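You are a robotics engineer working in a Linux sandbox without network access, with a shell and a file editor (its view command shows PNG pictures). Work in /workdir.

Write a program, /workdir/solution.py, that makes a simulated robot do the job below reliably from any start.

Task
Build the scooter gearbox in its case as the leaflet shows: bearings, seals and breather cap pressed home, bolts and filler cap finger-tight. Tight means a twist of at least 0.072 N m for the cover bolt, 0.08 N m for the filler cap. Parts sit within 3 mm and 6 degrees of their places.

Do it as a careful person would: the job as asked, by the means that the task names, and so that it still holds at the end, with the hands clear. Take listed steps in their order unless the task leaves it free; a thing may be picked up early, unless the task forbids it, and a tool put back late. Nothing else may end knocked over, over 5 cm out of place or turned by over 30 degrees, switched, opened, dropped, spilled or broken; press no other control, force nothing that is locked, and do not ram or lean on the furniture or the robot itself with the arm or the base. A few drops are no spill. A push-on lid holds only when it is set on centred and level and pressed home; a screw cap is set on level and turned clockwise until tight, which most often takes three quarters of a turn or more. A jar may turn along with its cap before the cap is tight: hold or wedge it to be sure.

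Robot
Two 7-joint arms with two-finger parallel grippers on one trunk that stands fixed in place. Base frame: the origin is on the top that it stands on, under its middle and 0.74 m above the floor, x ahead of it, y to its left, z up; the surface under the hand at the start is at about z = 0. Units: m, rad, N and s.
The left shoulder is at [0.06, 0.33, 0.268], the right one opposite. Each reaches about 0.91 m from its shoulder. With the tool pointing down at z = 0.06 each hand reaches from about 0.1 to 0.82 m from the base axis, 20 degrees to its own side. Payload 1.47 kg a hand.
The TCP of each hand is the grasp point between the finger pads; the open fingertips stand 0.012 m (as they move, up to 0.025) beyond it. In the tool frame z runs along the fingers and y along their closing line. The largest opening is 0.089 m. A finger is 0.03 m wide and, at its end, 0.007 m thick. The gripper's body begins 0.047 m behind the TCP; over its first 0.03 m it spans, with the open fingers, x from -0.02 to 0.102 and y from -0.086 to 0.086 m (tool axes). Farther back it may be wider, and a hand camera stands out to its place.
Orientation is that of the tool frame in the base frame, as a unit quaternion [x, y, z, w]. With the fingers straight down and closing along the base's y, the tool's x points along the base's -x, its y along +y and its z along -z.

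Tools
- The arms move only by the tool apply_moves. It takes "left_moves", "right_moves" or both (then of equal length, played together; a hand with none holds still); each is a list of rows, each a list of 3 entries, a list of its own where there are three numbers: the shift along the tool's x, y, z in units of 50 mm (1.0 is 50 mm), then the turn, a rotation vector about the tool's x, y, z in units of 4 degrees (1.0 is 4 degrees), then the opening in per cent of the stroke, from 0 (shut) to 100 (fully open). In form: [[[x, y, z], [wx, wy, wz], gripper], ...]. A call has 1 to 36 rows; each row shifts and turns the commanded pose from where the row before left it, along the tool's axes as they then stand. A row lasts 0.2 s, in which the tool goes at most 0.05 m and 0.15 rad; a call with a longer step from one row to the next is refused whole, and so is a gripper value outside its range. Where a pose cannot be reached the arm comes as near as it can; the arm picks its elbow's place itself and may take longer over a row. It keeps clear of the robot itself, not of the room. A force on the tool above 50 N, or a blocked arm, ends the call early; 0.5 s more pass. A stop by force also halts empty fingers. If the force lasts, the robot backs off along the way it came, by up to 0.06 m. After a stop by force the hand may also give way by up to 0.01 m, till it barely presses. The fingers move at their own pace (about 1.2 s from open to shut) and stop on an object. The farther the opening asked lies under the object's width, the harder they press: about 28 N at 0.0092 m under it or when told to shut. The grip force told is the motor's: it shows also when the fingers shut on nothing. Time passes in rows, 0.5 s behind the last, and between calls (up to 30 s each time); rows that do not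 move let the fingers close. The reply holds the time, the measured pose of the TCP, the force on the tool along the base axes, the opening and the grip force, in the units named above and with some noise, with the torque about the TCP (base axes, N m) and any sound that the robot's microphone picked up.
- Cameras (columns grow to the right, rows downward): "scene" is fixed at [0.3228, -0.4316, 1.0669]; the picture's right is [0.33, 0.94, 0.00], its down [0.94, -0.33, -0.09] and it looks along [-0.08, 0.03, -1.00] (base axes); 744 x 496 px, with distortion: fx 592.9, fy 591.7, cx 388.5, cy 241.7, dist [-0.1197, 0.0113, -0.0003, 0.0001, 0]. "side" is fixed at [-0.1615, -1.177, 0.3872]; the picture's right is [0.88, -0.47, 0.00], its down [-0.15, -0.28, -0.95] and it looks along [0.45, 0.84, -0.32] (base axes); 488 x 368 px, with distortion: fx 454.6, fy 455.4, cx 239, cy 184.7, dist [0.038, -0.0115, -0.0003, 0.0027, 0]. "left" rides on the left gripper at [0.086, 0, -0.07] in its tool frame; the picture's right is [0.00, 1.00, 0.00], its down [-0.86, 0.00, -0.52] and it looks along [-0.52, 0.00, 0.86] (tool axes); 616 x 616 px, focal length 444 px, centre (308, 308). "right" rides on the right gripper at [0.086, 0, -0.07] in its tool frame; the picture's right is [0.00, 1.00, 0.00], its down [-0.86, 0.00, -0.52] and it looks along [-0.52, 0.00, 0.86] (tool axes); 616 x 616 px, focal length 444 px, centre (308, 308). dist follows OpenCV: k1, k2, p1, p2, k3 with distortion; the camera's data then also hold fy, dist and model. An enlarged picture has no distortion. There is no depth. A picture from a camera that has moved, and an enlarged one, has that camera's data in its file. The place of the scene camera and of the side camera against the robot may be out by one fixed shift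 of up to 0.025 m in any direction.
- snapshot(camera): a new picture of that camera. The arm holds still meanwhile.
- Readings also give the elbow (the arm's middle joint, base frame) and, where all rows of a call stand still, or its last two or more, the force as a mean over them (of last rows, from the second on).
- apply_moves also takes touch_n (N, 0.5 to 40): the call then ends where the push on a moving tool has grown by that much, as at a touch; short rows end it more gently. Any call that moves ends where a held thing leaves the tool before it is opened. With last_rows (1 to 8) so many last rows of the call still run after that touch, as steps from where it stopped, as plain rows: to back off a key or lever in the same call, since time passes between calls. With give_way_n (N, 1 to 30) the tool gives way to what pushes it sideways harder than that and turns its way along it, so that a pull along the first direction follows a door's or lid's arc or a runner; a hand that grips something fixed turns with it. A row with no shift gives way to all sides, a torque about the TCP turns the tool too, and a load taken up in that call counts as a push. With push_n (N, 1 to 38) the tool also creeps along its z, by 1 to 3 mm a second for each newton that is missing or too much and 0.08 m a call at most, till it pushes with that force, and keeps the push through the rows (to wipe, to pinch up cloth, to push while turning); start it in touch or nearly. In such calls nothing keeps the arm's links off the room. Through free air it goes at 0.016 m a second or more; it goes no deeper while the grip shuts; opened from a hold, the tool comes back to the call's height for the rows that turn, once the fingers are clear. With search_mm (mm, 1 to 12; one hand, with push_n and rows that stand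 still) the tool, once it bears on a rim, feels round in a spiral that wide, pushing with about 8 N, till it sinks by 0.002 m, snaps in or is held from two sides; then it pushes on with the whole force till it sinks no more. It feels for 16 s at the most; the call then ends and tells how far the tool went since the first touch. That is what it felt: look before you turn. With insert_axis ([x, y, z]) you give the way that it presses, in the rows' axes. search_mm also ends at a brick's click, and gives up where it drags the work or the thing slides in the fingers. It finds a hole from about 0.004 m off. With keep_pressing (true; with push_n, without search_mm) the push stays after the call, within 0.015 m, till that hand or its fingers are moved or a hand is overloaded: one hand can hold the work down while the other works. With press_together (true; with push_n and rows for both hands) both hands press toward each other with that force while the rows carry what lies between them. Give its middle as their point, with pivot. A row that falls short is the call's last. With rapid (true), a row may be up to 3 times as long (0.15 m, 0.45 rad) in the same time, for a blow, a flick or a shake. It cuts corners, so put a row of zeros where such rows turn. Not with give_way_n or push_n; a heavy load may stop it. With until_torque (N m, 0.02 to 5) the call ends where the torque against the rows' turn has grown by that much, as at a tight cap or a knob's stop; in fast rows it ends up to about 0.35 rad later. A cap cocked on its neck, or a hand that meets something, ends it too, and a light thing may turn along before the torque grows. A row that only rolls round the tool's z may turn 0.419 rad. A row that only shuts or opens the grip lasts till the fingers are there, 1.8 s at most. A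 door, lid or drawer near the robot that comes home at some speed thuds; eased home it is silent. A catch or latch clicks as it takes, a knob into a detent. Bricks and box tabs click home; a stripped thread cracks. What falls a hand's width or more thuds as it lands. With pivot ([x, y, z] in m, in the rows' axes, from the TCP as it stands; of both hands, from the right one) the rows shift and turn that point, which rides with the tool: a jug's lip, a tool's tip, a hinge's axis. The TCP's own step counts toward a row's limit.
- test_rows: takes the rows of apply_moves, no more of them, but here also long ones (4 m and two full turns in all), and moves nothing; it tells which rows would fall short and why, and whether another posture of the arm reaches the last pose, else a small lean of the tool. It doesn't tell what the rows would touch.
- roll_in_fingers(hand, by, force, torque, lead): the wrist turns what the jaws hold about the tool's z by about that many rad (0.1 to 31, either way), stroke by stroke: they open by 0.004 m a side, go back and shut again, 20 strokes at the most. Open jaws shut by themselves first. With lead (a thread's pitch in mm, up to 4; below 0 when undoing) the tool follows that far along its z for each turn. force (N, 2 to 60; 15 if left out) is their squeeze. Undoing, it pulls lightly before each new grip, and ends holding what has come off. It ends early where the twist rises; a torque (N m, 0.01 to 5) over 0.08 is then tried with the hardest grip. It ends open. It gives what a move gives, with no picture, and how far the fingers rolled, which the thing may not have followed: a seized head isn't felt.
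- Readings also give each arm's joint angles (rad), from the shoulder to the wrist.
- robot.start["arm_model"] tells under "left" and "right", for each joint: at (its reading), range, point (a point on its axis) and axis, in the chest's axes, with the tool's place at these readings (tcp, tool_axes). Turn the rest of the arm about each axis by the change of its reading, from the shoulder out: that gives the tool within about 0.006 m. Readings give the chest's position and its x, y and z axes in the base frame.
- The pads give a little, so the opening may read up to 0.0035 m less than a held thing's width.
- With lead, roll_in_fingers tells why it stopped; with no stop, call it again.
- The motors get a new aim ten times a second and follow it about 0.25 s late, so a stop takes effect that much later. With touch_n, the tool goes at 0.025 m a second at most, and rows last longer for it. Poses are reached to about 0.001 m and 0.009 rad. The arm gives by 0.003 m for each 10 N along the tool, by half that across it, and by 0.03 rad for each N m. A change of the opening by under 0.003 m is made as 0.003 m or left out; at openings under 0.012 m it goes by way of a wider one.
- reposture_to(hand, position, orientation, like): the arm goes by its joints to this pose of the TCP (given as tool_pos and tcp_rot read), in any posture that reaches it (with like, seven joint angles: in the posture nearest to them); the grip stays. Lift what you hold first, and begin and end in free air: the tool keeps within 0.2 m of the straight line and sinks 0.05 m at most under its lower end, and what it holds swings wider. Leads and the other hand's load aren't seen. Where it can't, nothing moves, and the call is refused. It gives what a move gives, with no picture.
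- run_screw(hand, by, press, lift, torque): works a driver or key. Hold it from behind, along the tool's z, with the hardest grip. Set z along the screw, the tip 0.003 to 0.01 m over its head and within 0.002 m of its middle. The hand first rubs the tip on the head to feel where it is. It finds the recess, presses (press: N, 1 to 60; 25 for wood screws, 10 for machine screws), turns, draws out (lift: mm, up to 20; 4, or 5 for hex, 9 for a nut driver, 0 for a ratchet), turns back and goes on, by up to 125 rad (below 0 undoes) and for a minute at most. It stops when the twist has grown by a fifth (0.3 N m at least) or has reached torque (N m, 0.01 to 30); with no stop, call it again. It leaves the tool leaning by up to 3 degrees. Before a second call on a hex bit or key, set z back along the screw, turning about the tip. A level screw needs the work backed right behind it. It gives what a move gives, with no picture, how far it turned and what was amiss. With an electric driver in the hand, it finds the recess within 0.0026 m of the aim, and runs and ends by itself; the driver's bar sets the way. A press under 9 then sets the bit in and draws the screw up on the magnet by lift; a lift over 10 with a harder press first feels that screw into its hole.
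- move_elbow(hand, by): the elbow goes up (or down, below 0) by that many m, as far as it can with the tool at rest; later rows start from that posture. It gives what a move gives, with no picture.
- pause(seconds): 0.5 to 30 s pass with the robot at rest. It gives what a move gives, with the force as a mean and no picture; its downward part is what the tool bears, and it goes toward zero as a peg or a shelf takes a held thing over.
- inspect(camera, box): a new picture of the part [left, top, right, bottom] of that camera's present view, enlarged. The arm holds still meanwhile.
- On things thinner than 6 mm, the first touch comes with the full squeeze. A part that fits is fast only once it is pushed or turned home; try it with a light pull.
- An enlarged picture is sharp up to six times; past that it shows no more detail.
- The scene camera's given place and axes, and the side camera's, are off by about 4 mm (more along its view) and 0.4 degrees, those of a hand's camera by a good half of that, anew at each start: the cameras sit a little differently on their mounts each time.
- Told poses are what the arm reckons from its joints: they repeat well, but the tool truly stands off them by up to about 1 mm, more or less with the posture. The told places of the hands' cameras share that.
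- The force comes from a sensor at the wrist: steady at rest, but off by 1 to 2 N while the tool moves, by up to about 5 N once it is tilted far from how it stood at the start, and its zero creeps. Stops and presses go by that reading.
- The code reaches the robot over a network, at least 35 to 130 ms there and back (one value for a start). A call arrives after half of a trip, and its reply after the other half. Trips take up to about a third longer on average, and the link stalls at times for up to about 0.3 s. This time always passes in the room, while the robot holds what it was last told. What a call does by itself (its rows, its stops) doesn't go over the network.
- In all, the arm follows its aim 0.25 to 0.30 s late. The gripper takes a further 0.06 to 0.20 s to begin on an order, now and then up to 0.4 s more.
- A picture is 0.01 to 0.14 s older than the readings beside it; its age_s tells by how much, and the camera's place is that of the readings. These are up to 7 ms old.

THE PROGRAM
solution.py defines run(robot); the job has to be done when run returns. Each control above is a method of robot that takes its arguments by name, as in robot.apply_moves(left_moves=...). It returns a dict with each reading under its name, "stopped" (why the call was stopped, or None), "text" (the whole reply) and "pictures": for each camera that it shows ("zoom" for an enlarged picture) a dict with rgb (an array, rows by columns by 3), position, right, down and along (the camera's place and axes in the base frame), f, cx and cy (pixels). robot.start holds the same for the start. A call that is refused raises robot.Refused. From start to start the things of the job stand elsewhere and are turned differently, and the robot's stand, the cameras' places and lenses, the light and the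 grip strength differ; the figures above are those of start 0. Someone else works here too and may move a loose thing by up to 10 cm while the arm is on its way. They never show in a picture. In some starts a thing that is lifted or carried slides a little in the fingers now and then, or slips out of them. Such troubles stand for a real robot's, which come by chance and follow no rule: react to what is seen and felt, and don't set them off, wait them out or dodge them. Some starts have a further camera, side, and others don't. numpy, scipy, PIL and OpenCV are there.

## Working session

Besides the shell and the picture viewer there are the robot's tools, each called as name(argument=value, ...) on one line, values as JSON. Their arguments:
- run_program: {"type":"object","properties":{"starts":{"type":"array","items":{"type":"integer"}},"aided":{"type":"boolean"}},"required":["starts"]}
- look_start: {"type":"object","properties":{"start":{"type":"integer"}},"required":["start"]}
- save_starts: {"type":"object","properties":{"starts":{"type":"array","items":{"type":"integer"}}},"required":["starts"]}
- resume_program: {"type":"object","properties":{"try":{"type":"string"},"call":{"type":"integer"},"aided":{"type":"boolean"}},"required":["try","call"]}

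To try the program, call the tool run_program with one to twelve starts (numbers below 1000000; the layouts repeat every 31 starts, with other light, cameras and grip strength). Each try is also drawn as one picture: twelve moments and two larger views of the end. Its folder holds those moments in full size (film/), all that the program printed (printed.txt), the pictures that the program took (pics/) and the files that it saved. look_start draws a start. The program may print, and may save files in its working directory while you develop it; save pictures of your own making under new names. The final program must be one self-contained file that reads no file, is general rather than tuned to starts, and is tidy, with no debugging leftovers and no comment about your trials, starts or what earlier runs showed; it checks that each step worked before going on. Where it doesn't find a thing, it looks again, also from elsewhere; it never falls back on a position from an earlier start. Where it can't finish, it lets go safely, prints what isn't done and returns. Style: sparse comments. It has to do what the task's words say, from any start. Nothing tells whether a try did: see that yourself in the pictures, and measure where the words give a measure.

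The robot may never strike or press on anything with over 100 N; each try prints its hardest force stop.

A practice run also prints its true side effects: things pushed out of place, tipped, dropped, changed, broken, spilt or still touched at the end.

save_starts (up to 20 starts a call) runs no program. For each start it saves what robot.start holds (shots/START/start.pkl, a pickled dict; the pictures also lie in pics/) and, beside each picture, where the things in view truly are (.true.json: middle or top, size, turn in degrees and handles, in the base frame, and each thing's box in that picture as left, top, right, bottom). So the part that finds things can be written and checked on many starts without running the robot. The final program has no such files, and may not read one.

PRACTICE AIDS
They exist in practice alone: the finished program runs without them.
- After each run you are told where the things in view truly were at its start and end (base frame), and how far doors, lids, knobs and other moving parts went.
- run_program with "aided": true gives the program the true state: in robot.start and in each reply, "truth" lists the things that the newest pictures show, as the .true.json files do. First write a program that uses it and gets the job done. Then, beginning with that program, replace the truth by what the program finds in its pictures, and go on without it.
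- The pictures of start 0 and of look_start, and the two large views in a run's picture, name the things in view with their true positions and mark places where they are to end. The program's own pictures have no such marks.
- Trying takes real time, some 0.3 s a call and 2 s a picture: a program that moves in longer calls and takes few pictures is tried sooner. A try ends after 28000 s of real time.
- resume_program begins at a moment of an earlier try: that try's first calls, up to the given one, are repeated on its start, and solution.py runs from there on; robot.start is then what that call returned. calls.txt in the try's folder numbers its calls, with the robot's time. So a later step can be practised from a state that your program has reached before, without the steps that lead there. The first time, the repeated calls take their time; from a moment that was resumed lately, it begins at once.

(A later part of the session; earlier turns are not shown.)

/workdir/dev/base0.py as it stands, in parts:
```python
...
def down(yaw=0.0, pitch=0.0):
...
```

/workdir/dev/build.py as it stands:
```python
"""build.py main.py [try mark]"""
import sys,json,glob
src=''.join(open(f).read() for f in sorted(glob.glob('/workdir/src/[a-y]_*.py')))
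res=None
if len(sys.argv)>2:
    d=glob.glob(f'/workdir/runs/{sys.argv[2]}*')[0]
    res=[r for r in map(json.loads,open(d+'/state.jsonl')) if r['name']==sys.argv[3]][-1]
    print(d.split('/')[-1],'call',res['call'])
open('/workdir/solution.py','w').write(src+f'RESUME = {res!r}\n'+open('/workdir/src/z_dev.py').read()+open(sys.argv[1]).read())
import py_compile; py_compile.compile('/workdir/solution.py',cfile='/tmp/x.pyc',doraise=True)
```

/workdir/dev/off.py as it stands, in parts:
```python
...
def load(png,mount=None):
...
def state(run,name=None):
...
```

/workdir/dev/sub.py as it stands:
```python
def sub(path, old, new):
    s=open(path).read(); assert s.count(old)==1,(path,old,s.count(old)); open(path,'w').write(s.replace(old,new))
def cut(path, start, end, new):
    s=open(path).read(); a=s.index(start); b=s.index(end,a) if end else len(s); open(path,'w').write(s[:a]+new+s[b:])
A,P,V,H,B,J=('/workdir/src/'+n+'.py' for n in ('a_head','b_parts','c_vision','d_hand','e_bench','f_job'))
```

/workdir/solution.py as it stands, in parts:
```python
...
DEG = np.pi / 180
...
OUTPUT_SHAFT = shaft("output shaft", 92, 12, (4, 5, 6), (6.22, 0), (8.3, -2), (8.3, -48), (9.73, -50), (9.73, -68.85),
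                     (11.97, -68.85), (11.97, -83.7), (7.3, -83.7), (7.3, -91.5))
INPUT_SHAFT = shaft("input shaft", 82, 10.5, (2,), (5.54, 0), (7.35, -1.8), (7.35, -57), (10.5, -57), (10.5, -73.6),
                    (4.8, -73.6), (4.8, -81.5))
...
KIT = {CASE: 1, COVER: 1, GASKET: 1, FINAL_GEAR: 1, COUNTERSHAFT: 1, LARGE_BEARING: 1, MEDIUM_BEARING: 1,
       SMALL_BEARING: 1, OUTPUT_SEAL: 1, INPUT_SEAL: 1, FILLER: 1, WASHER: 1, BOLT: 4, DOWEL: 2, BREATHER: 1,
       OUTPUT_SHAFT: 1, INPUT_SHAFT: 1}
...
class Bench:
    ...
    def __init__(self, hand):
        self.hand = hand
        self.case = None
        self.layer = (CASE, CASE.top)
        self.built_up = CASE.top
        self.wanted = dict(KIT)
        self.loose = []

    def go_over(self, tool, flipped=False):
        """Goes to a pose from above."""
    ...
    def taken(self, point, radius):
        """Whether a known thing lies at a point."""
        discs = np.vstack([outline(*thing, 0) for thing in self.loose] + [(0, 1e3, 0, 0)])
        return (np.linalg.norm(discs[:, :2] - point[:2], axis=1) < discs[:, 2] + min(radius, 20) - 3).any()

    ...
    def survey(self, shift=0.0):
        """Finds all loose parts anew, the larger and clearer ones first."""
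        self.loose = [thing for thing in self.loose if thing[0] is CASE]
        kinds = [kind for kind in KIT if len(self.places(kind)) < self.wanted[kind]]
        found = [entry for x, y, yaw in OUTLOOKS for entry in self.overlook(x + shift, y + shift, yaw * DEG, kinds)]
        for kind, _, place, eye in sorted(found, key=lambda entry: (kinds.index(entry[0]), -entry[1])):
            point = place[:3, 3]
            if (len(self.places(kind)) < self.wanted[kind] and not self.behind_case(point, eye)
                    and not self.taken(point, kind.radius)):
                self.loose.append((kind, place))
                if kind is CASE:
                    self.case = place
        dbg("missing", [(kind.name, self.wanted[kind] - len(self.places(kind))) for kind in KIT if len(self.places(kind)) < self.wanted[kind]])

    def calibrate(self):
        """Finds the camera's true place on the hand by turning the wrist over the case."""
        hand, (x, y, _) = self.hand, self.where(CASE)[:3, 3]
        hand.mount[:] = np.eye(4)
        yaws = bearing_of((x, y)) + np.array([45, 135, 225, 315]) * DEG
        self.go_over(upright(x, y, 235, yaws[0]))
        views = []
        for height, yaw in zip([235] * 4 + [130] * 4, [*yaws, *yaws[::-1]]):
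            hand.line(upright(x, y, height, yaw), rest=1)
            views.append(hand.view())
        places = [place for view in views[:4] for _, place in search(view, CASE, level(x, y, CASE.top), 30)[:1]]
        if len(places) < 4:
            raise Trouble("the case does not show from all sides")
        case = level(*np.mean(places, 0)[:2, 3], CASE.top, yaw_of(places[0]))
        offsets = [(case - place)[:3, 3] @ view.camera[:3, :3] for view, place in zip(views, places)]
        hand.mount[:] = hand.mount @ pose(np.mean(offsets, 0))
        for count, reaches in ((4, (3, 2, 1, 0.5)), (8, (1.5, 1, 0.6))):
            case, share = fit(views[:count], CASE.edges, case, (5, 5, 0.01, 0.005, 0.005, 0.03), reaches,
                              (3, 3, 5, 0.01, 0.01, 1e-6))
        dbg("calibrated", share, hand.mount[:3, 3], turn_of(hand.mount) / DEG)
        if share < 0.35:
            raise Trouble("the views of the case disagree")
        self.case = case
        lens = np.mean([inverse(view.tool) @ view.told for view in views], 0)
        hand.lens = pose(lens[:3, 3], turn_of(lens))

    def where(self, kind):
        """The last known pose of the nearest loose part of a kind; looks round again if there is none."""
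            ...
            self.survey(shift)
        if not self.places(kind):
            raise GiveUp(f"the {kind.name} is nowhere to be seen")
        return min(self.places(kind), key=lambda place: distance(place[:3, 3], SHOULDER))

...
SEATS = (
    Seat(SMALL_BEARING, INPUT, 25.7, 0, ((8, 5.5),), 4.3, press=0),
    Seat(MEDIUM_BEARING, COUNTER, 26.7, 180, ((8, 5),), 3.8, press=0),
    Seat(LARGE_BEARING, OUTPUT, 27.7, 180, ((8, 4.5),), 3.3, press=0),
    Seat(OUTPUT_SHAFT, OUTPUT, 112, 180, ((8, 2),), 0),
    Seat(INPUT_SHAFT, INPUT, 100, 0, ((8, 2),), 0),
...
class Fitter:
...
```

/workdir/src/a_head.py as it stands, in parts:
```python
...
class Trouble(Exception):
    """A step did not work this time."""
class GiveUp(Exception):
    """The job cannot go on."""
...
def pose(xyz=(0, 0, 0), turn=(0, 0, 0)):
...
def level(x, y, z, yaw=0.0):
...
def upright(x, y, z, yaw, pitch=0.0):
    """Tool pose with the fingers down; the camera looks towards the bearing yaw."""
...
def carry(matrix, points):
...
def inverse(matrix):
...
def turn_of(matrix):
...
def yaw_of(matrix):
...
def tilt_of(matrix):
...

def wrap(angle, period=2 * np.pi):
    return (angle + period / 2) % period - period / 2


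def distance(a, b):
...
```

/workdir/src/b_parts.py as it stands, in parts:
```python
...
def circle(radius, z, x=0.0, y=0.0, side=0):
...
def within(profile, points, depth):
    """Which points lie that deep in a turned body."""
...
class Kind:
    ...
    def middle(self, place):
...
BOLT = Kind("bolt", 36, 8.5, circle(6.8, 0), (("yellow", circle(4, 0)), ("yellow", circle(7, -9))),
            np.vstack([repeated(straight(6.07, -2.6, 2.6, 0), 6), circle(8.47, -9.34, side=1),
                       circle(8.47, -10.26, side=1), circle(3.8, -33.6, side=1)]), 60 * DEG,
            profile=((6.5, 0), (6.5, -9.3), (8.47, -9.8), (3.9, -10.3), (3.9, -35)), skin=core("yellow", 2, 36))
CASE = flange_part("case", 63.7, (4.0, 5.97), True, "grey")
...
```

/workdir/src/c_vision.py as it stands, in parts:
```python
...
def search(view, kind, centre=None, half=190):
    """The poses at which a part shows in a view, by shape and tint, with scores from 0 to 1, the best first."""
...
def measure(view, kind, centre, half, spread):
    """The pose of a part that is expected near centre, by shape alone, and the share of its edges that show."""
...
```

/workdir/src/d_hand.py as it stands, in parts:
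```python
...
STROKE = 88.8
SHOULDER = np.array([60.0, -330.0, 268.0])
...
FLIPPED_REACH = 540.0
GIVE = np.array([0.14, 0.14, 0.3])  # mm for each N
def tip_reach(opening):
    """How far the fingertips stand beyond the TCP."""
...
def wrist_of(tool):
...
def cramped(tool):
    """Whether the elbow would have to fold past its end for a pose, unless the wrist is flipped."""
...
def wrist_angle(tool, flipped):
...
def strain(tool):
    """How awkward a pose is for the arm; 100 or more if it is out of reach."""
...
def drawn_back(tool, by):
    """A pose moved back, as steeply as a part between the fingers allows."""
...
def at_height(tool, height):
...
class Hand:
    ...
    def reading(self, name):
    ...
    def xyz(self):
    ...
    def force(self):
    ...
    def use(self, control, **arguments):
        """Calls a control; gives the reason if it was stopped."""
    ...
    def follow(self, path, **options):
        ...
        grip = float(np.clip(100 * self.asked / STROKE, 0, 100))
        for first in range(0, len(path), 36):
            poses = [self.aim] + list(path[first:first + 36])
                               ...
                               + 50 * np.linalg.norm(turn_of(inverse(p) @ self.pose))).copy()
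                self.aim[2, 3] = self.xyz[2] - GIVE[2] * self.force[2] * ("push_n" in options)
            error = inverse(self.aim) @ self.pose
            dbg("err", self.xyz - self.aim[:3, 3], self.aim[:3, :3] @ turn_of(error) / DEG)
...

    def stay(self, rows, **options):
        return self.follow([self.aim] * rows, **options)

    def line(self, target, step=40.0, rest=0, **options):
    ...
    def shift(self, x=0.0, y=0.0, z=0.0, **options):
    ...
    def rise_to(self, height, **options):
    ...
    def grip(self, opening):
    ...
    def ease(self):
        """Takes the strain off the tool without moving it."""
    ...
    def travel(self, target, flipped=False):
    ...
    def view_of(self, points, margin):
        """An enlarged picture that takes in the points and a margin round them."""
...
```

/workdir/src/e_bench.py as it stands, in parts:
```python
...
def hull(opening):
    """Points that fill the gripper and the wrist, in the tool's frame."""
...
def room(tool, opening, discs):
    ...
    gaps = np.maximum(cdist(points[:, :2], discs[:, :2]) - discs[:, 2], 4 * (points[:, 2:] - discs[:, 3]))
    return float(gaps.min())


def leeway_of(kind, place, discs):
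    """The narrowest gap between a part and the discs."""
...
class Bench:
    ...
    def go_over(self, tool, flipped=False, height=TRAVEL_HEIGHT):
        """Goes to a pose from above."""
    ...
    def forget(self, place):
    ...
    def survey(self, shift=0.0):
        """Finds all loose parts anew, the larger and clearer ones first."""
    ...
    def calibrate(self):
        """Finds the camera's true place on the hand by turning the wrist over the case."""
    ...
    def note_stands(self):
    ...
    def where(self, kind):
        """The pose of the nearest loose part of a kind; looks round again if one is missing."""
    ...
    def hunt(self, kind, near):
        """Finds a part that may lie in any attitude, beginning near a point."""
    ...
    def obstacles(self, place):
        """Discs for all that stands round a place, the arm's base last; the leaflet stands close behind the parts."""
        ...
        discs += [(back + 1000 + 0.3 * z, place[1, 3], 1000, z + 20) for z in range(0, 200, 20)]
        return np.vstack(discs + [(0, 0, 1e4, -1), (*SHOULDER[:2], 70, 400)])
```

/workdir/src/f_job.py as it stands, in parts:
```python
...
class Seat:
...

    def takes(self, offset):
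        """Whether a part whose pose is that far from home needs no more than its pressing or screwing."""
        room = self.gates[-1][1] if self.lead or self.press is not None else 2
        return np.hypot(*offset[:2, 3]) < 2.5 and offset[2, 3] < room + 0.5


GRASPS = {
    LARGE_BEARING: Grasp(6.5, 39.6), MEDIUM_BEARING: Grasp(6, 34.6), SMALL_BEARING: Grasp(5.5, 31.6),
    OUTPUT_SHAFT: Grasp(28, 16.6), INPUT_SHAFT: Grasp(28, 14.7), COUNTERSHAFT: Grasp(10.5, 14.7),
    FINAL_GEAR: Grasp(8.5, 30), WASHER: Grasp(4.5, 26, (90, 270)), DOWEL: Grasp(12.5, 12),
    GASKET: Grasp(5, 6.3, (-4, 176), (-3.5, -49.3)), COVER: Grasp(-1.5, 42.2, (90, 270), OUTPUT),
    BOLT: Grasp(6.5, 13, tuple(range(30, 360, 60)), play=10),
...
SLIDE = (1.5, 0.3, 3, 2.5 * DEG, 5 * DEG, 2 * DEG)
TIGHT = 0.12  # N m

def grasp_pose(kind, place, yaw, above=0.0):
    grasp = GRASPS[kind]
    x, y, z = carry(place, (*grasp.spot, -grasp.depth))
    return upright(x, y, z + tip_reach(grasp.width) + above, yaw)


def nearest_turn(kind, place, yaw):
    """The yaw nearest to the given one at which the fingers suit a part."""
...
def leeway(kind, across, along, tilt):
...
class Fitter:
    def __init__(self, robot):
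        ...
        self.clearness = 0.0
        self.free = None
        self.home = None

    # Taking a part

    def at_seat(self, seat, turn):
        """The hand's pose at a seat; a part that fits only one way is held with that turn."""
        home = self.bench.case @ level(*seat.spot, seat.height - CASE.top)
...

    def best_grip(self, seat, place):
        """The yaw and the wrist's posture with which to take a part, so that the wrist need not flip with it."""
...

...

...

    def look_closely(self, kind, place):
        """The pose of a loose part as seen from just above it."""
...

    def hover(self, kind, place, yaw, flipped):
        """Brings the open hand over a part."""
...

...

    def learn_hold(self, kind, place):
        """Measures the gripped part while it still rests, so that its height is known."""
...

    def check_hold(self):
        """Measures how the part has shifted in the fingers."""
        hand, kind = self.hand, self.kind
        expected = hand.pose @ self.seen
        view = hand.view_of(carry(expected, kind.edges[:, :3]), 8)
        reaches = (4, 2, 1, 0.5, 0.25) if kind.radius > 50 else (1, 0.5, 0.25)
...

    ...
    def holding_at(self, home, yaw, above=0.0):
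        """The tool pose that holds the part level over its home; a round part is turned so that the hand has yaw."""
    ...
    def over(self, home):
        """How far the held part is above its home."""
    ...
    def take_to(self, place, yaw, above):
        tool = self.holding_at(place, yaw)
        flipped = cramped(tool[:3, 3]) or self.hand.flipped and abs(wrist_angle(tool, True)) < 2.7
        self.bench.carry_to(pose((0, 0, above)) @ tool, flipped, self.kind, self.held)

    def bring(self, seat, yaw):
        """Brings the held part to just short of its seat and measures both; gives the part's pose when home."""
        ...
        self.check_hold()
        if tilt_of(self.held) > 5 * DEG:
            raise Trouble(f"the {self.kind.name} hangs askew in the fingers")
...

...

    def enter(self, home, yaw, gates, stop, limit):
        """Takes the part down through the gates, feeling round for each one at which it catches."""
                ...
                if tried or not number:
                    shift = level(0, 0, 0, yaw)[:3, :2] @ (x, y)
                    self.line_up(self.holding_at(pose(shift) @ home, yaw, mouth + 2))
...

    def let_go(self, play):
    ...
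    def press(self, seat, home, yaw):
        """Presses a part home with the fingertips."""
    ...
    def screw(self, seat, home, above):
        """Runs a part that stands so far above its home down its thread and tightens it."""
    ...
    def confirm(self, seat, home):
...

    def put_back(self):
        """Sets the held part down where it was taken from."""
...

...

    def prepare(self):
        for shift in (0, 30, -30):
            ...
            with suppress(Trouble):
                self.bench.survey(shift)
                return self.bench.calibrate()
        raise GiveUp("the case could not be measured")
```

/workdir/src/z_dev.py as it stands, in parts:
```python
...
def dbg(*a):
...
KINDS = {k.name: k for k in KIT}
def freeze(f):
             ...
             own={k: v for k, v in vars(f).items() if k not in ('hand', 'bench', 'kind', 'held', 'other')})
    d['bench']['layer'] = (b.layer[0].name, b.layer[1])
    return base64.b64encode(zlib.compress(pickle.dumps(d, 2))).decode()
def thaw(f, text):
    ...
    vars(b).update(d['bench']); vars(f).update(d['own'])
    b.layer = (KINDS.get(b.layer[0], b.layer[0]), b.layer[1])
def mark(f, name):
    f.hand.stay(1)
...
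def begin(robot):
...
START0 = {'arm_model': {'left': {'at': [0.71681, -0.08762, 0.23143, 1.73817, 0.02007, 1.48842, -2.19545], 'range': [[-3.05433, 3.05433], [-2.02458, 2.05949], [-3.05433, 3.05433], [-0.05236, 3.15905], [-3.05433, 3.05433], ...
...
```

```bash
cd /workdir && python - <<'E'
exec(open('/workdir/dev/sub.py').read())
sub(B,'    return float(gaps.min())','    return float(gaps.min(initial=99))')
sub(H,'''                self.aim[2, 3] = self.xyz[2] - GIVE[2] * self.force[2] * ("push_n" in options)
''','''                self.aim[2, 3] = self.xyz[2]
''')
cut(H,'''        for first in range(0, len(path), 36):''','''    def stay(''','''        stopped = None
        while path and not stopped:
            poses, path = [self.aim, *path[:36]], path[36:]
            steps = [inverse(a) @ b for a, b in zip(poses, poses[1:])]
            rows = [[list(np.round(step[:3, 3] / 50, 6)), list(np.round(turn_of(step) / (4 * DEG), 6)), grip]
                    for step in steps]
            stopped = self.use("apply_moves", **{f"{self.side}_moves": rows}, **options)
            self.aim = poses[-1]
        if stopped:
            self.aim = at_height(min(poses, key=lambda tool: apart(tool, self.pose, 50)), self.xyz[2])
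        if np.linalg.norm(self.force) < 3 and apart(self.aim, self.pose, 100) > 2.5:
            self.aim = self.pose
        return stopped

''')
sub(A,'''def wrap(angle''','''def apart(a, b, lever):
    """How far two poses differ, with their turn measured at the end of a lever."""
    change = inverse(a) @ b
    return float(np.linalg.norm([*change[:3, 3], *(lever * turn_of(change))]))


def wrap(angle''')

sub(J,'''    def takes(self, offset):
        """Whether a part whose pose is that far from home needs no more than its pressing or screwing."""
        room = self.gates[-1][1] if self.lead or self.press is not None else 2
        return np.hypot(*offset[:2, 3]) < 2.5 and offset[2, 3] < room + 0.5
''','''    def takes(self, place, home):
        """Whether a part with that pose needs no more than its pressing or screwing."""
        proud = self.gates[-1][1] if self.lead or self.press is not None else 2
        return distance(place[:3, 3], home[:3, 3]) < 2.5 and place[2, 3] < home[2, 3] + proud + 0.5 and tilt_of(place) < 5 * DEG
''')
sub(J,'''    x, y, z = carry(place, (*grasp.spot, -grasp.depth))
    return upright(x, y, z + tip_reach(grasp.width) + above, yaw)
''','''    tilt = tilt_of(place)
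    lean = np.cross((0, 0, 1), place[:3, 2]) / np.sinc(tilt / np.pi) * (4 * DEG < tilt < 90 * DEG)
    return pose(carry(place, (*grasp.spot, -grasp.depth)), lean) @ upright(0, 0, tip_reach(grasp.width) + above, yaw)


@cache
def odd_holds(kind):
    """Other ways to hold a part: a merit, the tool's pose in the part's frame, and the part's pose when set down.

    It is set down upright if the hold allows, or so nearly that it rights itself, or else on its side.
    """
    grasp, holds = GRASPS[kind], []
    tip = tip_reach(grasp.width)
    axis = np.linspace((0, 0, 0), (0, 0, -kind.height), 4 * kind.height)
    pad = np.array([(x, grasp.width / 2, tip - back) for x in range(-15, 16, 2) for back in range(0, 36, 2)])
    body = np.vstack([circle(*corner)[:, :3] for corner in kind.profile])
    rests = []
    for tilt in (0, *(() if kind.raised or kind is BOLT else (8, -8, 16, -16)), *((90, -90) if kind.height > 1.5 * kind.radius else ())):
        tilted = pose((0, 0, -kind.height), (0, tilt * DEG, 0)) @ pose((0, 0, kind.height))
        rests.append((min(abs(tilt) / 8, 8), pose((0, 0, -kind.height - carry(tilted, body)[:, 2].min())) @ tilted))
    for lean, side, bite, at in product(range(-150, 151, 10), (-12, -9, 0, 9, 12), (1, 2.5, 4, 6, 9), (0.3, 0.6, 1)):
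        tool = pose((0, 0, -at * grasp.depth), (0, np.pi - lean * DEG, 0)) @ pose((side, 0, bite - tip))
        x, _, z = carry(inverse(tool), axis).T
        covered = kind.height * np.mean((abs(x) < 14) & (z < tip - 0.7) & (z > tip - 30))
        if covered < min(3.5, 0.4 * kind.height) or within(kind.profile, carry(tool, pad) - (0, 0, 1.5), 1).any():
            continue
        costs = [(cost + 3 * (np.pi - tilt_of(rest @ tool)) ** 2, rest) for cost, rest in rests
                 if carry(rest @ tool, hull(round(grasp.width)))[:, 2].min() > -kind.top - 0.5 and (rest @ tool)[2, 2] < -0.45]
        if costs:
            cost, rest = min(costs, key=lambda entry: entry[0])
            holds.append((min(covered, 10) / 2 + min(bite, 4) / 2 - abs(side) / 10 - cost, tool, rest))
    return holds
''')
sub(J,'''        self.free = None
        self.home = None

    # Taking a part
''','''        self.free = None
        self.home = None
        self.released = False
        self.missed = []

    # Taking a part
''')
cut(J,'    def best_grip(self','    def look_closely(','''    def promise(self, tool, opening, discs):
        """The room for the open fingers on their way to a pose; less if they missed the part with such a grip."""
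        gap = min(room(drawn_back(tool, by), opening, discs) for by in (0, 20))
        return gap - 20 * any(apart(tool, other, 15) < 7 for other in self.missed)

    def best_grip(self, seat, place):
        """The best usual grip: its promise, the tool's pose, and a posture in which the wrist need not flip with it."""
        kind, grasp, discs = seat.kind, GRASPS[seat.kind], self.bench.obstacles(place)
        start, end = grasp_pose(kind, place, 0), self.at_seat(seat, 0)
        flipped = cramped(start) or cramped(end) and distance(start[:3, 3], SHOULDER) < FLIPPED_REACH
        grips = []
        for turn in np.array(grasp.turns) * DEG:
            tool = grasp_pose(kind, place, yaw_of(place) + turn)
            wrists = [wrist_angle(tool, flipped), wrist_angle(self.at_seat(seat, turn), flipped or cramped(end))]
            promise = min(self.promise(tool, grasp.width + grasp.play, discs), 15)
            grips.append((promise - abs(wrists[0] - wrists[1]) - 100 * np.maximum(np.abs(wrists) - 2.5, 0).sum(), promise, tool))
        _, promise, tool = max(grips, key=lambda grip: grip[0])
        if tilt_of(place) > 35 * DEG or distance(wrist_of(tool), SHOULDER) < 155:
            promise = -100
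        return promise, tool, flipped

    def odd_grip(self, kind, place):
        """The best other grip: its promise, the tool's pose, and the part's pose when set down."""
        discs, grips, best = self.bench.obstacles(place), [], (-100, -100, None, None)
        discs = discs[np.linalg.norm(discs[:, :2] - place[:2, 3], axis=1) < discs[:, 2] + 300]
        for turn, (merit, hold, rest) in product(range(0, 360, 10), odd_holds(kind)):
            spin = level(0, 0, 0, turn * DEG + np.arctan2(place[2, 1], place[2, 0]))
            tool = place @ spin @ hold
            if tool[2, 2] < -0.45 and abs(tool[2, 1]) < 0.6:
                grips.append((merit - 2 * (1 + tool[2, 2]) - 4 * abs(tool[2, 1]), tool, spin, rest))
        for merit, tool, spin, rest in sorted(grips, key=lambda grip: -grip[0]):
            if merit - strain(tool) + 12 > best[0]:
                promise = min(self.promise(tool, GRASPS[kind].width + ODD_PLAY, discs), 6)
                best = max(best, (merit - strain(tool) + 2 * promise, promise, tool, rest @ inverse(spin)), key=lambda grip: grip[0])
        return best[1:]

''')
cut(J,'    def hover(self','    def learn_hold(','''    def hover(self, kind, tool, flipped, play):
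        """Brings the open hand to above a pose."""
        grasp = GRASPS[kind]
        self.hand.asked = grasp.width + play
        self.bench.go_over(drawn_back(tool, grasp.depth + (45 if kind.radius < 50 else 110)), flipped)

    def pick(self, seat, known):
        """Takes a part with its usual grip; one that does not lie well for that is set right instead."""
        hand, kind = self.hand, seat.kind
        self.bench.forget(known)
        if self.missed:
            hand.left_at = known[:3, 3]
        promise, tool, flipped = self.best_grip(seat, known)
        dbg("usual", promise, tilt_of(known) / DEG)
        if kind.profile and (promise < 1.5 or len(self.missed) > 3):
            other, *grip = self.odd_grip(kind, known)
            dbg("odd", other, *grip)
            if other > promise or other > 0:
                self.set_right(kind, known, *grip)
                raise Trouble(f"the {kind.name} had to be set right")
        if promise <= -100:
            raise GiveUp(f"the {kind.name} lies where the fingers cannot take it")
        self.hover(kind, tool, flipped, GRASPS[kind].play)
        place = self.look_closely(kind, known)
        yaw = nearest_turn(kind, place, yaw_of(tool))
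        self.origin = self.origin or (place, yaw)
        self.close_on(kind, grasp_pose(kind, place, yaw))
        self.learn_hold(kind, place)
        self.lift()

    def close_on(self, kind, tool):
        hand, grasp = self.hand, GRASPS[kind]
        self.missed.append(tool)
        if not hand.line(drawn_back(tool, abs(grasp.depth) + 12), step=15, touch_n=5):
            hand.line(tool, step=3, rest=1, touch_n=5)
        if hand.xyz[2] > tool[2, 3] + 2.5:
            raise Trouble(f"the fingers met something beside the {kind.name}")
        hand.grip(0)
        dbg("grip", hand.opening, hand.xyz - tool[:3, 3], hand.force)
        if abs(hand.opening - grasp.width) > 2.5:
            raise Trouble(f"the fingers missed the {kind.name}")
        self.kind = kind

    def lift(self):
        self.hand.holds = self.hand.opening
        self.hand.shift(z=25, step=5)
        self.missed.clear()

''')
sub(J,'''        hand, kind = self.hand, self.kind
        expected = hand.pose @ self.seen
''','''        if self.seen is None:
            return
        hand, kind = self.hand, self.kind
        expected = hand.pose @ self.seen
''')
sub(J,'''        flipped = cramped(tool[:3, 3]) or self.hand.flipped''','''        flipped = cramped(tool) or self.hand.flipped''')
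sub(J,'        if tilt_of(self.held) > 5 * DEG:','        if tilt_of(self.held) < 175 * DEG:')
sub(J,'''    def enter(self, home, yaw, gates, stop, limit):''','''    def enter(self, home, yaw, gates, stop, limit, sweep=1.0):''')
sub(J,'''level(0, 0, 0, yaw)[:3, :2] @ (x, y)''','''sweep * level(0, 0, 0, yaw)[:3, :2] @ (x, y)''')
sub(J,'''TIGHT = 0.12  # N m''','''ODD_PLAY = 8.0
TIGHT = 0.12  # N m''')
cut(J,'    def put_back(self):','    def prepare(self):','''    def set_down(self, place, yaw):
        """Lowers the held part onto the table or into its stand and lets go of it."""
        hand = self.hand
        try:
            self.check_hold()
            self.enter(place, yaw, ((18, 3),), -1, 4, 1.5)
        except Trouble:
            if not hand.holds:
                raise
            hand.line(self.holding_at(place, yaw, -2), step=1.5, touch_n=3)
        self.let_go(6)
        if self.over(place) < abs(GRASPS[self.kind].depth) + 14:
            self.bench.loose.append((self.kind, place))
            hand.left_at = None

    def resting_place(self, rest):
        """A place and a yaw of the hand for setting down the held part, which will have the pose rest there."""
        kind, discs = self.kind, self.bench.obstacles(self.bench.case)
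        stands = tilt_of(rest) < 45 * DEG
        if stands and (kind.raised or kind is BOLT):
            places = [self.origin[0] if self.origin else level(*self.bench.last_seen[kind])]
        else:
            places = [level(x, y, kind.height) for x in range(80, 381, 30) for y in range(-720, -559, 40)]
            places.sort(key=lambda place: -leeway_of(kind, place, discs[discs[:, 3] > 0]))

        def merit(option):
            tool = self.holding_at(*option)
            wrist_out = distance(wrist_of(tool), SHOULDER) - distance(tool[:3, 3], SHOULDER)
            top_out = (tool @ self.held @ rest)[:2, 2] @ (tool[:2, 3] - SHOULDER[:2]) / distance(tool[:3, 3], SHOULDER)
            return min(room(tool, self.hand.opening + 6, discs[discs[:, 3] > 0]), 15) - strain(tool) + wrist_out / 100 + 5 * top_out

        return max(product(places[:6], np.arange(0, 360, 15) * DEG), key=merit)

    def set_right(self, kind, place, tool, rest):
        """Takes a part that lies badly with an odd grip and sets it down where and as it can be taken better."""
        hand = self.hand
        self.hover(kind, tool, cramped(tool), ODD_PLAY)
        self.close_on(kind, tool)
        held = inverse(hand.pose) @ place
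        # The pads centre the part and square it to themselves.
        held = pose(turn=np.cross(held[:3, 2], held[:3, 2] * (1, 0, 1))) @ pose(-held[:3, 3]) @ held
        held[:3, 3] = (inverse(hand.pose) @ place)[:3, 3] * (1, 0, 1)
        self.held, self.seen = held @ inverse(rest), None
        self.lift()
        place, yaw = self.resting_place(rest)
        tool = self.holding_at(place, yaw)
        dbg("rest", place[:3, 3], yaw / DEG, tilt_of(rest) / DEG, tool[:3, 2])
        self.bench.go_over(pose((0, 0, 45)) @ tool, cramped(tool), 260)
        self.set_down(place, yaw)
        if tilt_of(rest) > 45 * DEG:
            self.bench.forget(place)
            hand.left_at = place[:3, 3]
        elif self.origin is None:
            self.origin = place, yaw

    def back_off(self):
        """Puts back what the hand still holds and takes the open hand away."""
        hand = self.hand
        with suppress(Trouble):
            if hand.holds and self.seen is not None:
                hand.ease()
                hand.rise_to(self.bench.built_up + self.kind.height + 30, step=5)
                self.take_to(*self.origin, 30)
                self.set_down(*self.origin)
        with suppress(Trouble):
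            if hand.holds:
                hand.line(at_height(hand.aim, 30), step=5, touch_n=4)
        hand.holds = 0.0
        with suppress(Trouble):
            hand.ease()
            if not hand.asked:
                hand.grip(min(hand.opening + 6, STROKE))
            hand.line(drawn_back(hand.aim, 30), step=5)

    def revisit(self, seat):
        """The pose of a part that was let go at its seat, if it is still there."""
        kind, mouth = seat.kind, seat.gates[0][0]
        tool = self.at_seat(seat, 0)
        self.hover(kind, pose((0, 0, mouth)) @ tool, cramped(tool), GRASPS[kind].play)
        view = self.hand.view_of(carry(self.home, ((0, 0, 0), (0, 0, mouth))), kind.radius + 12)
        guesses = [pose((0, 0, z)) @ self.home for z in np.arange(0, mouth + 4, 4)]
        place, share = max((measure(view, kind, guess, 6, leeway(kind, 2, 2, 0.05)) for guess in guesses),
                           key=lambda entry: entry[1])
        dbg("revisit", (place - self.home)[:3, 3], place[:2, 2] / DEG, share)
        return place if share > 0.5 else None

    def find(self, seat):
        """Where the part is: at its seat if it was just let go there, where it has fallen, or where it was seen."""
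        released, self.released = self.released, False
        place = self.revisit(seat) if released else None
        if place is not None:
            return place
        if self.hand.left_at is not None:
            return self.bench.hunt(seat.kind, self.hand.left_at)
        return self.bench.where(seat.kind)

    def attempt(self, seat):
        hand, kind = self.hand, seat.kind
        place, yaw = self.find(seat), yaw_of(self.at_seat(seat, 0))
        dbg("found", kind.middle(place), tilt_of(place) / DEG)
        if seat.takes(place, self.home):
            self.hover(kind, grasp_pose(kind, place, yaw), cramped(self.at_seat(seat, 0)), GRASPS[kind].play)
        else:
            self.pick(seat, place)
            self.home = self.bring(seat, yaw)
            hand.snapped = False
            self.enter(self.home, yaw, seat.gates, seat.stop, seat.limit)
            place, self.released = hand.pose @ self.held, True
            if not seat.lead:
                self.let_go(3 if seat.height < CASE.top and seat.press is not None else 6)
        if seat.lead:
            self.screw(seat, self.home, (place - self.home)[2, 3])
        elif seat.press is not None:
            self.press(seat, self.home, yaw)
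        self.confirm(seat, self.home)

    def install(self, seat):
        hand, bench, kind = self.hand, self.bench, seat.kind
        self.home = bench.case @ level(*seat.spot, seat.height - CASE.top)
        self.origin, self.released, self.missed, hand.left_at, hand.snapped = None, False, [], None, False
        for _ in range(10):
            try:
                self.attempt(seat)
                break
            except (Trouble, hand.robot.Refused) as trouble:
                dbg("TROUBLE", trouble)
                print(f"{trouble}; starting over")
                self.back_off()
        else:
            raise GiveUp(f"the {kind.name} could not be fitted")
        bench.wanted[kind] -= 1
        bench.fitted.append((kind, self.home))
        bench.built_up = max(bench.built_up, seat.height)
        if kind.period > np.pi:
            bench.layer = (kind, seat.height)

''')
sub(J,'''                self.bench.survey(shift)
                return self.bench.calibrate()''','''                self.bench.survey(shift)
                self.bench.calibrate()
                return self.bench.note_stands()''')
E
grep -n "push_n" src/*.py; python dev/build.py dev/full.py
```

```text
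(no output)
```

```bash
cd /workdir && python - <<'E'
exec(open('/workdir/dev/sub.py').read())
sub(J,'''        self.let_go(6)
        if self.over(place) < abs(GRASPS[self.kind].depth) + 14:
''','''        down = self.over(place) < 4
        self.let_go(6)
        if down:
''')
sub(J,'> -kind.top - 0.5 and','> -kind.height - 0.5 and')
sub(J,'''        tilted = pose((0, 0, -kind.height), (0, tilt * DEG, 0)) @ pose((0, 0, kind.height))
''','''        tilted = pose(turn=(0, tilt * DEG, 0)) @ pose((0, 0, kind.height / 2))
''')
sub(J,'''        self.hover(kind, tool, flipped, GRASPS[kind].play)
        place = self.look''','''        self.missed.append(tool)
        self.hover(kind, tool, flipped, GRASPS[kind].play)
        place = self.look''')
sub(J,'''        hand, grasp = self.hand, GRASPS[kind]
        self.missed.append(tool)
''','''        hand, grasp = self.hand, GRASPS[kind]
''')
cut(J,'''        self.hover(kind, tool, cramped(tool), ODD_PLAY)''','''        self.lift()
        place, yaw = self.resting''','''        self.missed.append(tool)
        self.hover(kind, tool, cramped(tool), ODD_PLAY)
        self.close_on(kind, tool)
        self.held, self.seen = inverse(hand.pose) @ place @ inverse(rest), None
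        self.held[1, 3] = 0
''')
sub(J,'''        elif self.origin is None:
            self.origin = place, yaw
''','')
sub(J,'for y in range(-720, -559, 40)','for y in range(-700, -579, 40)')
sub(B,'''        if not self.places(kind):
            return self.hunt(kind, self.last_seen.get(kind, np.array([250, -430])))
''','''        if self.case is None:
            raise GiveUp("the case is nowhere to be seen")
        if not self.places(kind):
            return self.hunt(kind, self.last_seen.get(kind, self.case[:3, 3]))
''')
sub(B,'''        self.loose = [thing for thing in self.loose if thing[0] is CASE]
        kinds = [kind for kind in KIT if len(self.places(kind)) < self.wanted[kind]]
''','''        self.loose = []
        kinds = [kind for kind in KIT if self.wanted[kind]]
''')
sub(B,'for thing in self.loose] + [(0, 1e3','for thing in self.loose + self.fitted] + [(0, 1e3')
sub(B,'''        self.case = case
        lens =''','''        self.forget(self.where(CASE))
        self.case, self.fitted, self.wanted[CASE] = case, [(CASE, case)], 0
        lens =''')
sub('/workdir/src/z_dev.py',"""    d['bench']['layer'] = (b.layer[0].name, b.layer[1])
""","""    d['bench']['layer'] = (b.layer[0].name, b.layer[1]); d['left_at'] = f.hand.left_at
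    d['bench']['fitted'] = [(k.name, p) for k, p in b.fitted]; d['bench']['last_seen'] = {k.name: p for k, p in b.last_seen.items()}
""")
sub('/workdir/src/z_dev.py',"""    b.layer = (KINDS.get(b.layer[0], b.layer[0]), b.layer[1])
""","""    b.layer = (KINDS.get(b.layer[0], b.layer[0]), b.layer[1]); f.hand.left_at = d.get('left_at')
    b.fitted = [(KINDS[k], p) for k, p in b.fitted]; b.last_seen = {KINDS[k]: p for k, p in b.last_seen.items()}
    if not b.fitted:
        b.forget(b.places(CASE)[0]); b.wanted[CASE] = 0; b.fitted = [(CASE, b.case)]
        left = dict(b.wanted)
        for seat in SEATS:
            if left[seat.kind] < KIT[seat.kind]: left[seat.kind] += 1; b.fitted.append((seat.kind, b.case @ level(*seat.spot, seat.height - CASE.top)))
        if b.places(INPUT_SHAFT) and b.places(OUTPUT_SHAFT): b.note_stands()
""")
E
python dev/build.py dev/full.py
cat > dev/fake.py <<'E'
import os,sys,glob,json,time
os.makedirs('/tmp/fk',exist_ok=True); os.chdir('/tmp/fk')
exec(compile(open('/workdir/solution.py').read(),'solution','exec'))
class Fake:
    Refused=KeyError
    start=dict(START0,right_tool_pos=[.3,-.4,.2],right_tcp_rot=[0,1,0,0],right_opening=.03)
def fitter(run,name='s0'):
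    d=glob.glob(f'/workdir/runs/{run}*')[0]
    r=[r for r in map(json.loads,open(d+'/state.jsonl')) if r['name']==name][-1]
    f=Fitter(Fake); thaw(f,r['state']); f.missed=[]; return f
E
cat > dev/t18.py <<'E'
exec(open('/workdir/dev/fake.py').read())
for d in sorted(glob.glob('/workdir/runs/03[1245]*')):
    try: f=fitter(os.path.basename(d))
    except Exception as e: continue
    b=f.bench; out=[]; t0=time.time()
    for seat in SEATS:
        if not b.places(seat.kind): out.append('--'); continue
        p=min(b.places(seat.kind),key=lambda place: distance(place[:3, 3], SHOULDER)); b.forget(p)
        out.append(f'{f.best_grip(seat,p)[0]:2.0f}')
        b.fitted.append((seat.kind,b.case@level(*seat.spot,seat.height-CASE.top)))
    print(d[-3:],' '.join(out),f'{time.time()-t0:.1f}s')
for k in GRASPS:
    if k.profile:
        t0=time.time(); h=odd_holds(k); print(k.name,len(h),f'{time.time()-t0:.1f}s', sorted({round(np.degrees(np.pi-tilt_of(t))) for m,t,r in h if tilt_of(r)<.5})[-1:])
E
python dev/t18.py
```

```text
313 15 15 15 15 15 15 15 15 15 12  7 13  6  7  4 15 15 15 15 -- 0.9s
314 15 15 15 15 14 15 15 15 15 15 15 14 13 13 11  8 15  7  5 15 1.0s
337 15 15 15 15 15 15 15 15 15 15 13  0  6  6  8 15 15 15 15 15 1.0s
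339 15 15 15 15 15 15 15 10 15 15 15 15 10 10 13 14 15 15 15 15 1.0s
404 15 15 15 15 15 15 15 15 15 15 15 15  6  3  5  7 15 -2 15 15 0.9s
405 15 15 15 15 15 15 15 15 15 15 15 15  6  6  9 15 15 11 15 15 0.9s
408 15 15 15 15 15 15 15 15 11 14 15  3 12 13 13 15 15 15 15 15 0.9s
409 15 15 15 15 15 15 15  7 15 15 15 15 13 13 13 15 15 15 15 15 0.9s
412 15 15 15 15 15 15 15 15 15 15 15 15  8  2  2  3 15 15 15 15 0.9s
413 -100 15 15 15 15 15 -- 15 15 15 15  4 14  6  3 15 15 15 15 15 0.9s
415 15 15 15 15 15 15 15  3 15 15 15 -12 13 13 13 15 15 11  7 15 0.9s
417 15 15 15 15 15 15 15 15 15 15 15 15 13 13 13 15 15  8 15 15 0.9s
423 15 15 15 15 14 15 15 15 15  9 15 15 10  4  3 15 15 15 15 15 0.9s
424 15 15 15 15 15 15 15 15 15 15 15 15 13 13  6  2 15 15 15 15 0.9s
429 15 15 15 15 15 15 15 15 15 15 15 -12 13  6  6  3 15 13 15 15 0.9s
433 15 15 15 15 15 15 15 15 15  6 15 -100 11 12 12 15 15 15 15 15 0.9s
500 15 15 15 15 15 15 15 15 15 15 15 15 13 12 13 11 15  6  8 15 0.9s
501 15 15 15 15 15 15 15 15 11 13 15  5 15 13 13 15 15 15 15 15 0.9s
502 15 15 15 15 15 15 15  4 15 15 15 15 13 13 13 15 15 15 15 15 0.9s
503 15 15 15 15 15 15 15 11 15 15 15 -100 13 14 13 15 15 15 15 15 0.9s
504 15 15 15 15 15 15 15  7 15 15 15 15 13 13 15 15 15 15 15 15 0.9s
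505 15 15 15 15 15 15 15 15 15 15 15 15  6  2  3  5 15 15 15 15 0.9s
506 -100 15 15 15 15 15 15 15 15 15 15  5 14  9  2 15 15 15 15 15 0.9s
507 15 15 15 15 15 15 15  7 15 15 15 15 13 13 13 15 15 15 15 15 0.9s
508 15 15 15 14 15 15 15  2 15 15 15 -13 14 13 13 15 15 11  6 15 0.9s
509 15 15 15 15 15 15 15 15 15  9 15 10 13 13 13 13 15 15 15 15 0.9s
510 15 15 15 15 15 15 15 15 15 15 15 15 13 13 13 15 15  7 15 15 0.9s
511 15 15 15 15 15 15 15 12 15 15 15 15 13 13 13 15 15 15 15 15 0.9s
512 15 15 15 15 15 15 15 15 15 15 15 15  6  6  5  7 15 15 15 15 0.9s
513 15 15 15 15 15 15 15 15 15 15 15 -100 13 13  8  3 15 15 15 15 0.9s
514 15 15 15 15 15 15 15 15 15 14 15  9  6  6 14 15 15 15 11 -- 0.9s
516 15 15 15 15 14 15 15 15 15  9 15 15 12  6  2 15 15 15 15 15 1.0s
517 15 15 15 15 15 15 15 15 15 15 15 15 13 14  5  2 15 15 15 15 1.0s
large bearing 713 0.2s [70]
medium bearing 661 0.2s [70]
small bearing 617 0.2s [70]
output shaft 1715 0.2s [60]
input shaft 1727 0.2s [60]
countershaft 250 0.1s [60]
final gear 86 0.1s [70]
thrust washer 5 0.1s [0]
dowel 1138 0.3s [70]
bolt 1041 0.2s [60]
output seal 553 0.2s [70]
input seal 515 0.2s [70]
breather cap 1214 0.3s [70]
filler cap 1713 0.3s [70]
```

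```bash
cd /workdir && python - <<'E'
exec(open('/workdir/dev/sub.py').read())
sub(B,'(*SHOULDER[:2], 70, 400)','(*SHOULDER[:2], 83, 400)')
sub(H,'''    out = distance(wrist_of(tool), SHOULDER)
    inward = distance(tool[:3, 3], SHOULDER) - out
    beyond = out < 155 or span''','''    inward = distance(tool[:3, 3], SHOULDER) - distance(wrist_of(tool), SHOULDER)
    beyond = span''')
sub(J,'''        if tilt_of(place) > 35 * DEG or distance(wrist_of(tool), SHOULDER) < 155:
            promise = -100
        return promise, tool, flipped
''','''        return promise - 100 * (tilt_of(place) > 35 * DEG), tool, flipped
''')
sub(J,'if kind.profile and (promise < 1.5 or len(self.missed) > 3):','if kind.profile and (promise < (-4 if hand.left_at is None else 1.5) or len(self.missed) > 3):')
sub(J,'        if promise <= -100:','        if promise < -80:')
E
python dev/build.py dev/full.py
cat > dev/t19.py <<'E'
exec(open('/workdir/dev/fake.py').read())
f=fitter('032_start404'); b=f.bench
for s in range(31):
    T={t['name']:t for p in glob.glob(f'/workdir/shots/{s}/pics/*.true.json') for t in json.load(open(p))['things']}
    out=[]
    for name,seat in (('gearbox cover',SEATS[11]),('small ball bearing',SEATS[0])):
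        if name not in T: continue
        t=T[name]; b.loose=[]; p=level(*1000*np.array(t['centre'][:2]),seat.kind.top,t['yaw']*DEG)
        pr,tool,fl=f.best_grip(seat,p); base=room(tool,54,np.array([(*SHOULDER[:2],83,400)]))
        if base<20: out.append(f"{name} r={distance(tool[:3,3],SHOULDER):.0f} promise {pr:.0f} base {base:.0f} fl {fl} wr {wrist_angle(tool,fl):.1f}")
    if out: print(s,out)
E
python dev/t19.py
```

```text
0 ['gearbox cover r=200 promise 3 base 3 fl True wr 1.2']
2 ['gearbox cover r=214 promise 15 base 19 fl True wr 1.1']
3 ['gearbox cover r=171 promise 15 base 17 fl True wr 2.1']
4 ['gearbox cover r=159 promise 1 base 1 fl True wr 1.8', 'small ball bearing r=167 promise 15 base 13 fl True wr 2.1']
5 ['gearbox cover r=168 promise -7 base -7 fl True wr 1.6', 'small ball bearing r=171 promise 15 base 17 fl True wr 2.2']
6 ['gearbox cover r=202 promise 7 base 7 fl True wr 1.1']
7 ['gearbox cover r=149 promise -5 base -5 fl True wr 1.9']
8 ['gearbox cover r=163 promise 8 base 8 fl True wr 1.9']
9 ['gearbox cover r=206 promise 15 base 17 fl True wr 0.9']
10 ['gearbox cover r=183 promise -11 base -11 fl True wr 1.1', 'small ball bearing r=152 promise 15 base 18 fl True wr -2.3']
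11 ['gearbox cover r=195 promise 3 base 3 fl True wr 1.4']
12 ['gearbox cover r=155 promise -27 base -27 fl True wr 1.5']
13 ['gearbox cover r=183 promise -3 base -3 fl True wr 1.5']
14 ['gearbox cover r=206 promise 11 base 11 fl True wr 1.1']
15 ['gearbox cover r=186 promise 3 base 3 fl True wr 1.5']
16 ['gearbox cover r=202 promise 6 base 6 fl True wr 1.2']
17 ['gearbox cover r=147 promise -7 base -7 fl True wr 2.0']
18 ['gearbox cover r=154 promise -8 base -8 fl True wr 1.7']
22 ['gearbox cover r=206 promise 11 base 11 fl True wr 1.1']
23 ['gearbox cover r=211 promise 15 base 15 fl True wr 1.3']
26 ['gearbox cover r=161 promise -25 base -25 fl True wr 1.5']
27 ['gearbox cover r=184 promise -13 base -13 fl True wr 1.2', 'small ball bearing r=170 promise 15 base 16 fl True wr 2.1']
28 ['gearbox cover r=207 promise 12 base 12 fl True wr 1.1']
29 ['gearbox cover r=165 promise 9 base 9 fl True wr 1.8', 'small ball bearing r=156 promise 15 base 18 fl True wr -2.1']
30 ['gearbox cover r=136 promise -20 base -20 fl True wr 1.8']
```

```bash
cd /workdir && cat > dev/x_reach.py <<'E'
import re
def rows_of(hand, path):
    poses = [hand.aim] + path
    return [[list(np.round(s[:3, 3] / 50, 6)), list(np.round(turn_of(s) / (4 * DEG), 6)), 60.0] for s in (inverse(a) @ b for a, b in zip(poses, poses[1:]))]
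def run(robot):
    f = begin(robot); hand = f.hand
    left = Hand(hand.robot, 'left')
    left.rise_to(390); left.line(upright(320,170,400,-20*DEG))
    out = open('reach.txt', 'w')
    for b in (60 * DEG, -70 * DEG):
      at = lambda r: (SHOULDER[0] + r * np.cos(b), SHOULDER[1] + r * np.sin(b))
      for wr in range(-150, 151, 25):
        yaw = b + 0.75 - wr * DEG
        hand.travel(upright(*at(215), 210, yaw), True)
        line = f'b={b/DEG:.0f} wr={wr*DEG:.1f} turn={wrap(yaw-b-np.pi)/DEG:.0f} q7={hand.reading("joint angles")[6]:.1f}'
        for z in (210, 150, 90, 30):
            rs = list(range(215, 95, -5))
            r = robot.test_rows(right_moves=rows_of(hand, [upright(*at(r), z, yaw) for r in rs]))
            m = re.search(r'\(row (\d+): ([^;]*);', r['text'])
            line += f' | z{z}: ' + (f'{rs[int(m[1]) - 1]} {m[2][:7]}' if m else 'ok')
            if m: line += f" m{room(upright(*at(rs[int(m[1]) - 1]), z, yaw), 54, np.array([(*SHOULDER[:2], 83, 400)])):.0f}"
        out.write(line + '\n'); out.flush()
E
python dev/build.py dev/x_reach.py
```

```text
(no output)
```

run_program(starts=[0])

```text
start 0: the program ran to its end; ended at 74 s after 151 calls; force stops 0; side effects: none; picture: runs/037_start0/film.png
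truly, at the start (base frame, m): input shaft middle [0.417, -0.317, 0.047], turned -87.0 degrees; countershaft middle [0.422, -0.402, 0.032], turned -87.0 degrees; output shaft middle [0.427, -0.487, 0.052], turned -87.0 degrees; final gear middle [0.273, -0.648, 0.011], turned -94.0 degrees; thrust washer middle [0.386, -0.597, 0.015], turned -106.0 degrees; hollow dowel middle [0.116, -0.6, 0.009], turned -68.0 degrees; hollow dowel middle [0.203, -0.604, 0.009], turned -57.0 degrees; case gasket middle [0.375, -0.154, 0.013], turned -97.0 degrees; gearbox cover middle [0.176, -0.138, 0.009], turned -68.0 degrees; small ball bearing middle [0.156, -0.641, 0.005], turned -98.0 degrees; medium ball bearing middle [0.157, -0.718, 0.006], turned -82.0 degrees; large ball bearing middle [0.07, -0.696, 0.006], turned -77.0 degrees; cover bolt middle [0.448, -0.548, 0.018], turned -88.0 degrees; cover bolt middle [0.45, -0.584, 0.018], turned -88.0 degrees; cover bolt middle [0.451, -0.62, 0.018], turned -88.0 degrees; cover bolt middle [0.452, -0.656, 0.018], turned -88.0 degrees
truly, at the end (base frame, m): input shaft middle [0.417, -0.317, 0.047], turned -87.0 degrees; countershaft middle [0.422, -0.402, 0.032], turned -87.0 degrees; output shaft middle [0.427, -0.487, 0.052], turned -87.0 degrees; final gear middle [0.273, -0.648, 0.011], turned -94.0 degrees; thrust washer middle [0.386, -0.597, 0.015], turned -106.0 degrees; hollow dowel middle [0.116, -0.6, 0.009], turned -68.0 degrees; hollow dowel middle [0.203, -0.604, 0.009], turned -57.0 degrees; case gasket middle [0.375, -0.154, 0.013], turned -97.0 degrees; gearbox cover middle [0.176, -0.138, 0.009], turned -68.0 degrees; small ball bearing middle [0.156, -0.641, 0.005], turned -98.0 degrees; medium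 ball bearing middle [0.157, -0.718, 0.006], turned -82.0 degrees; large ball bearing middle [0.07, -0.696, 0.006], turned -77.0 degrees; cover bolt middle [0.448, -0.548, 0.018], turned -88.0 degrees; cover bolt middle [0.45, -0.584, 0.018], turned -88.0 degrees; cover bolt middle [0.451, -0.62, 0.018], turned -88.0 degrees; cover bolt middle [0.452, -0.656, 0.018], turned -88.0 degrees
```

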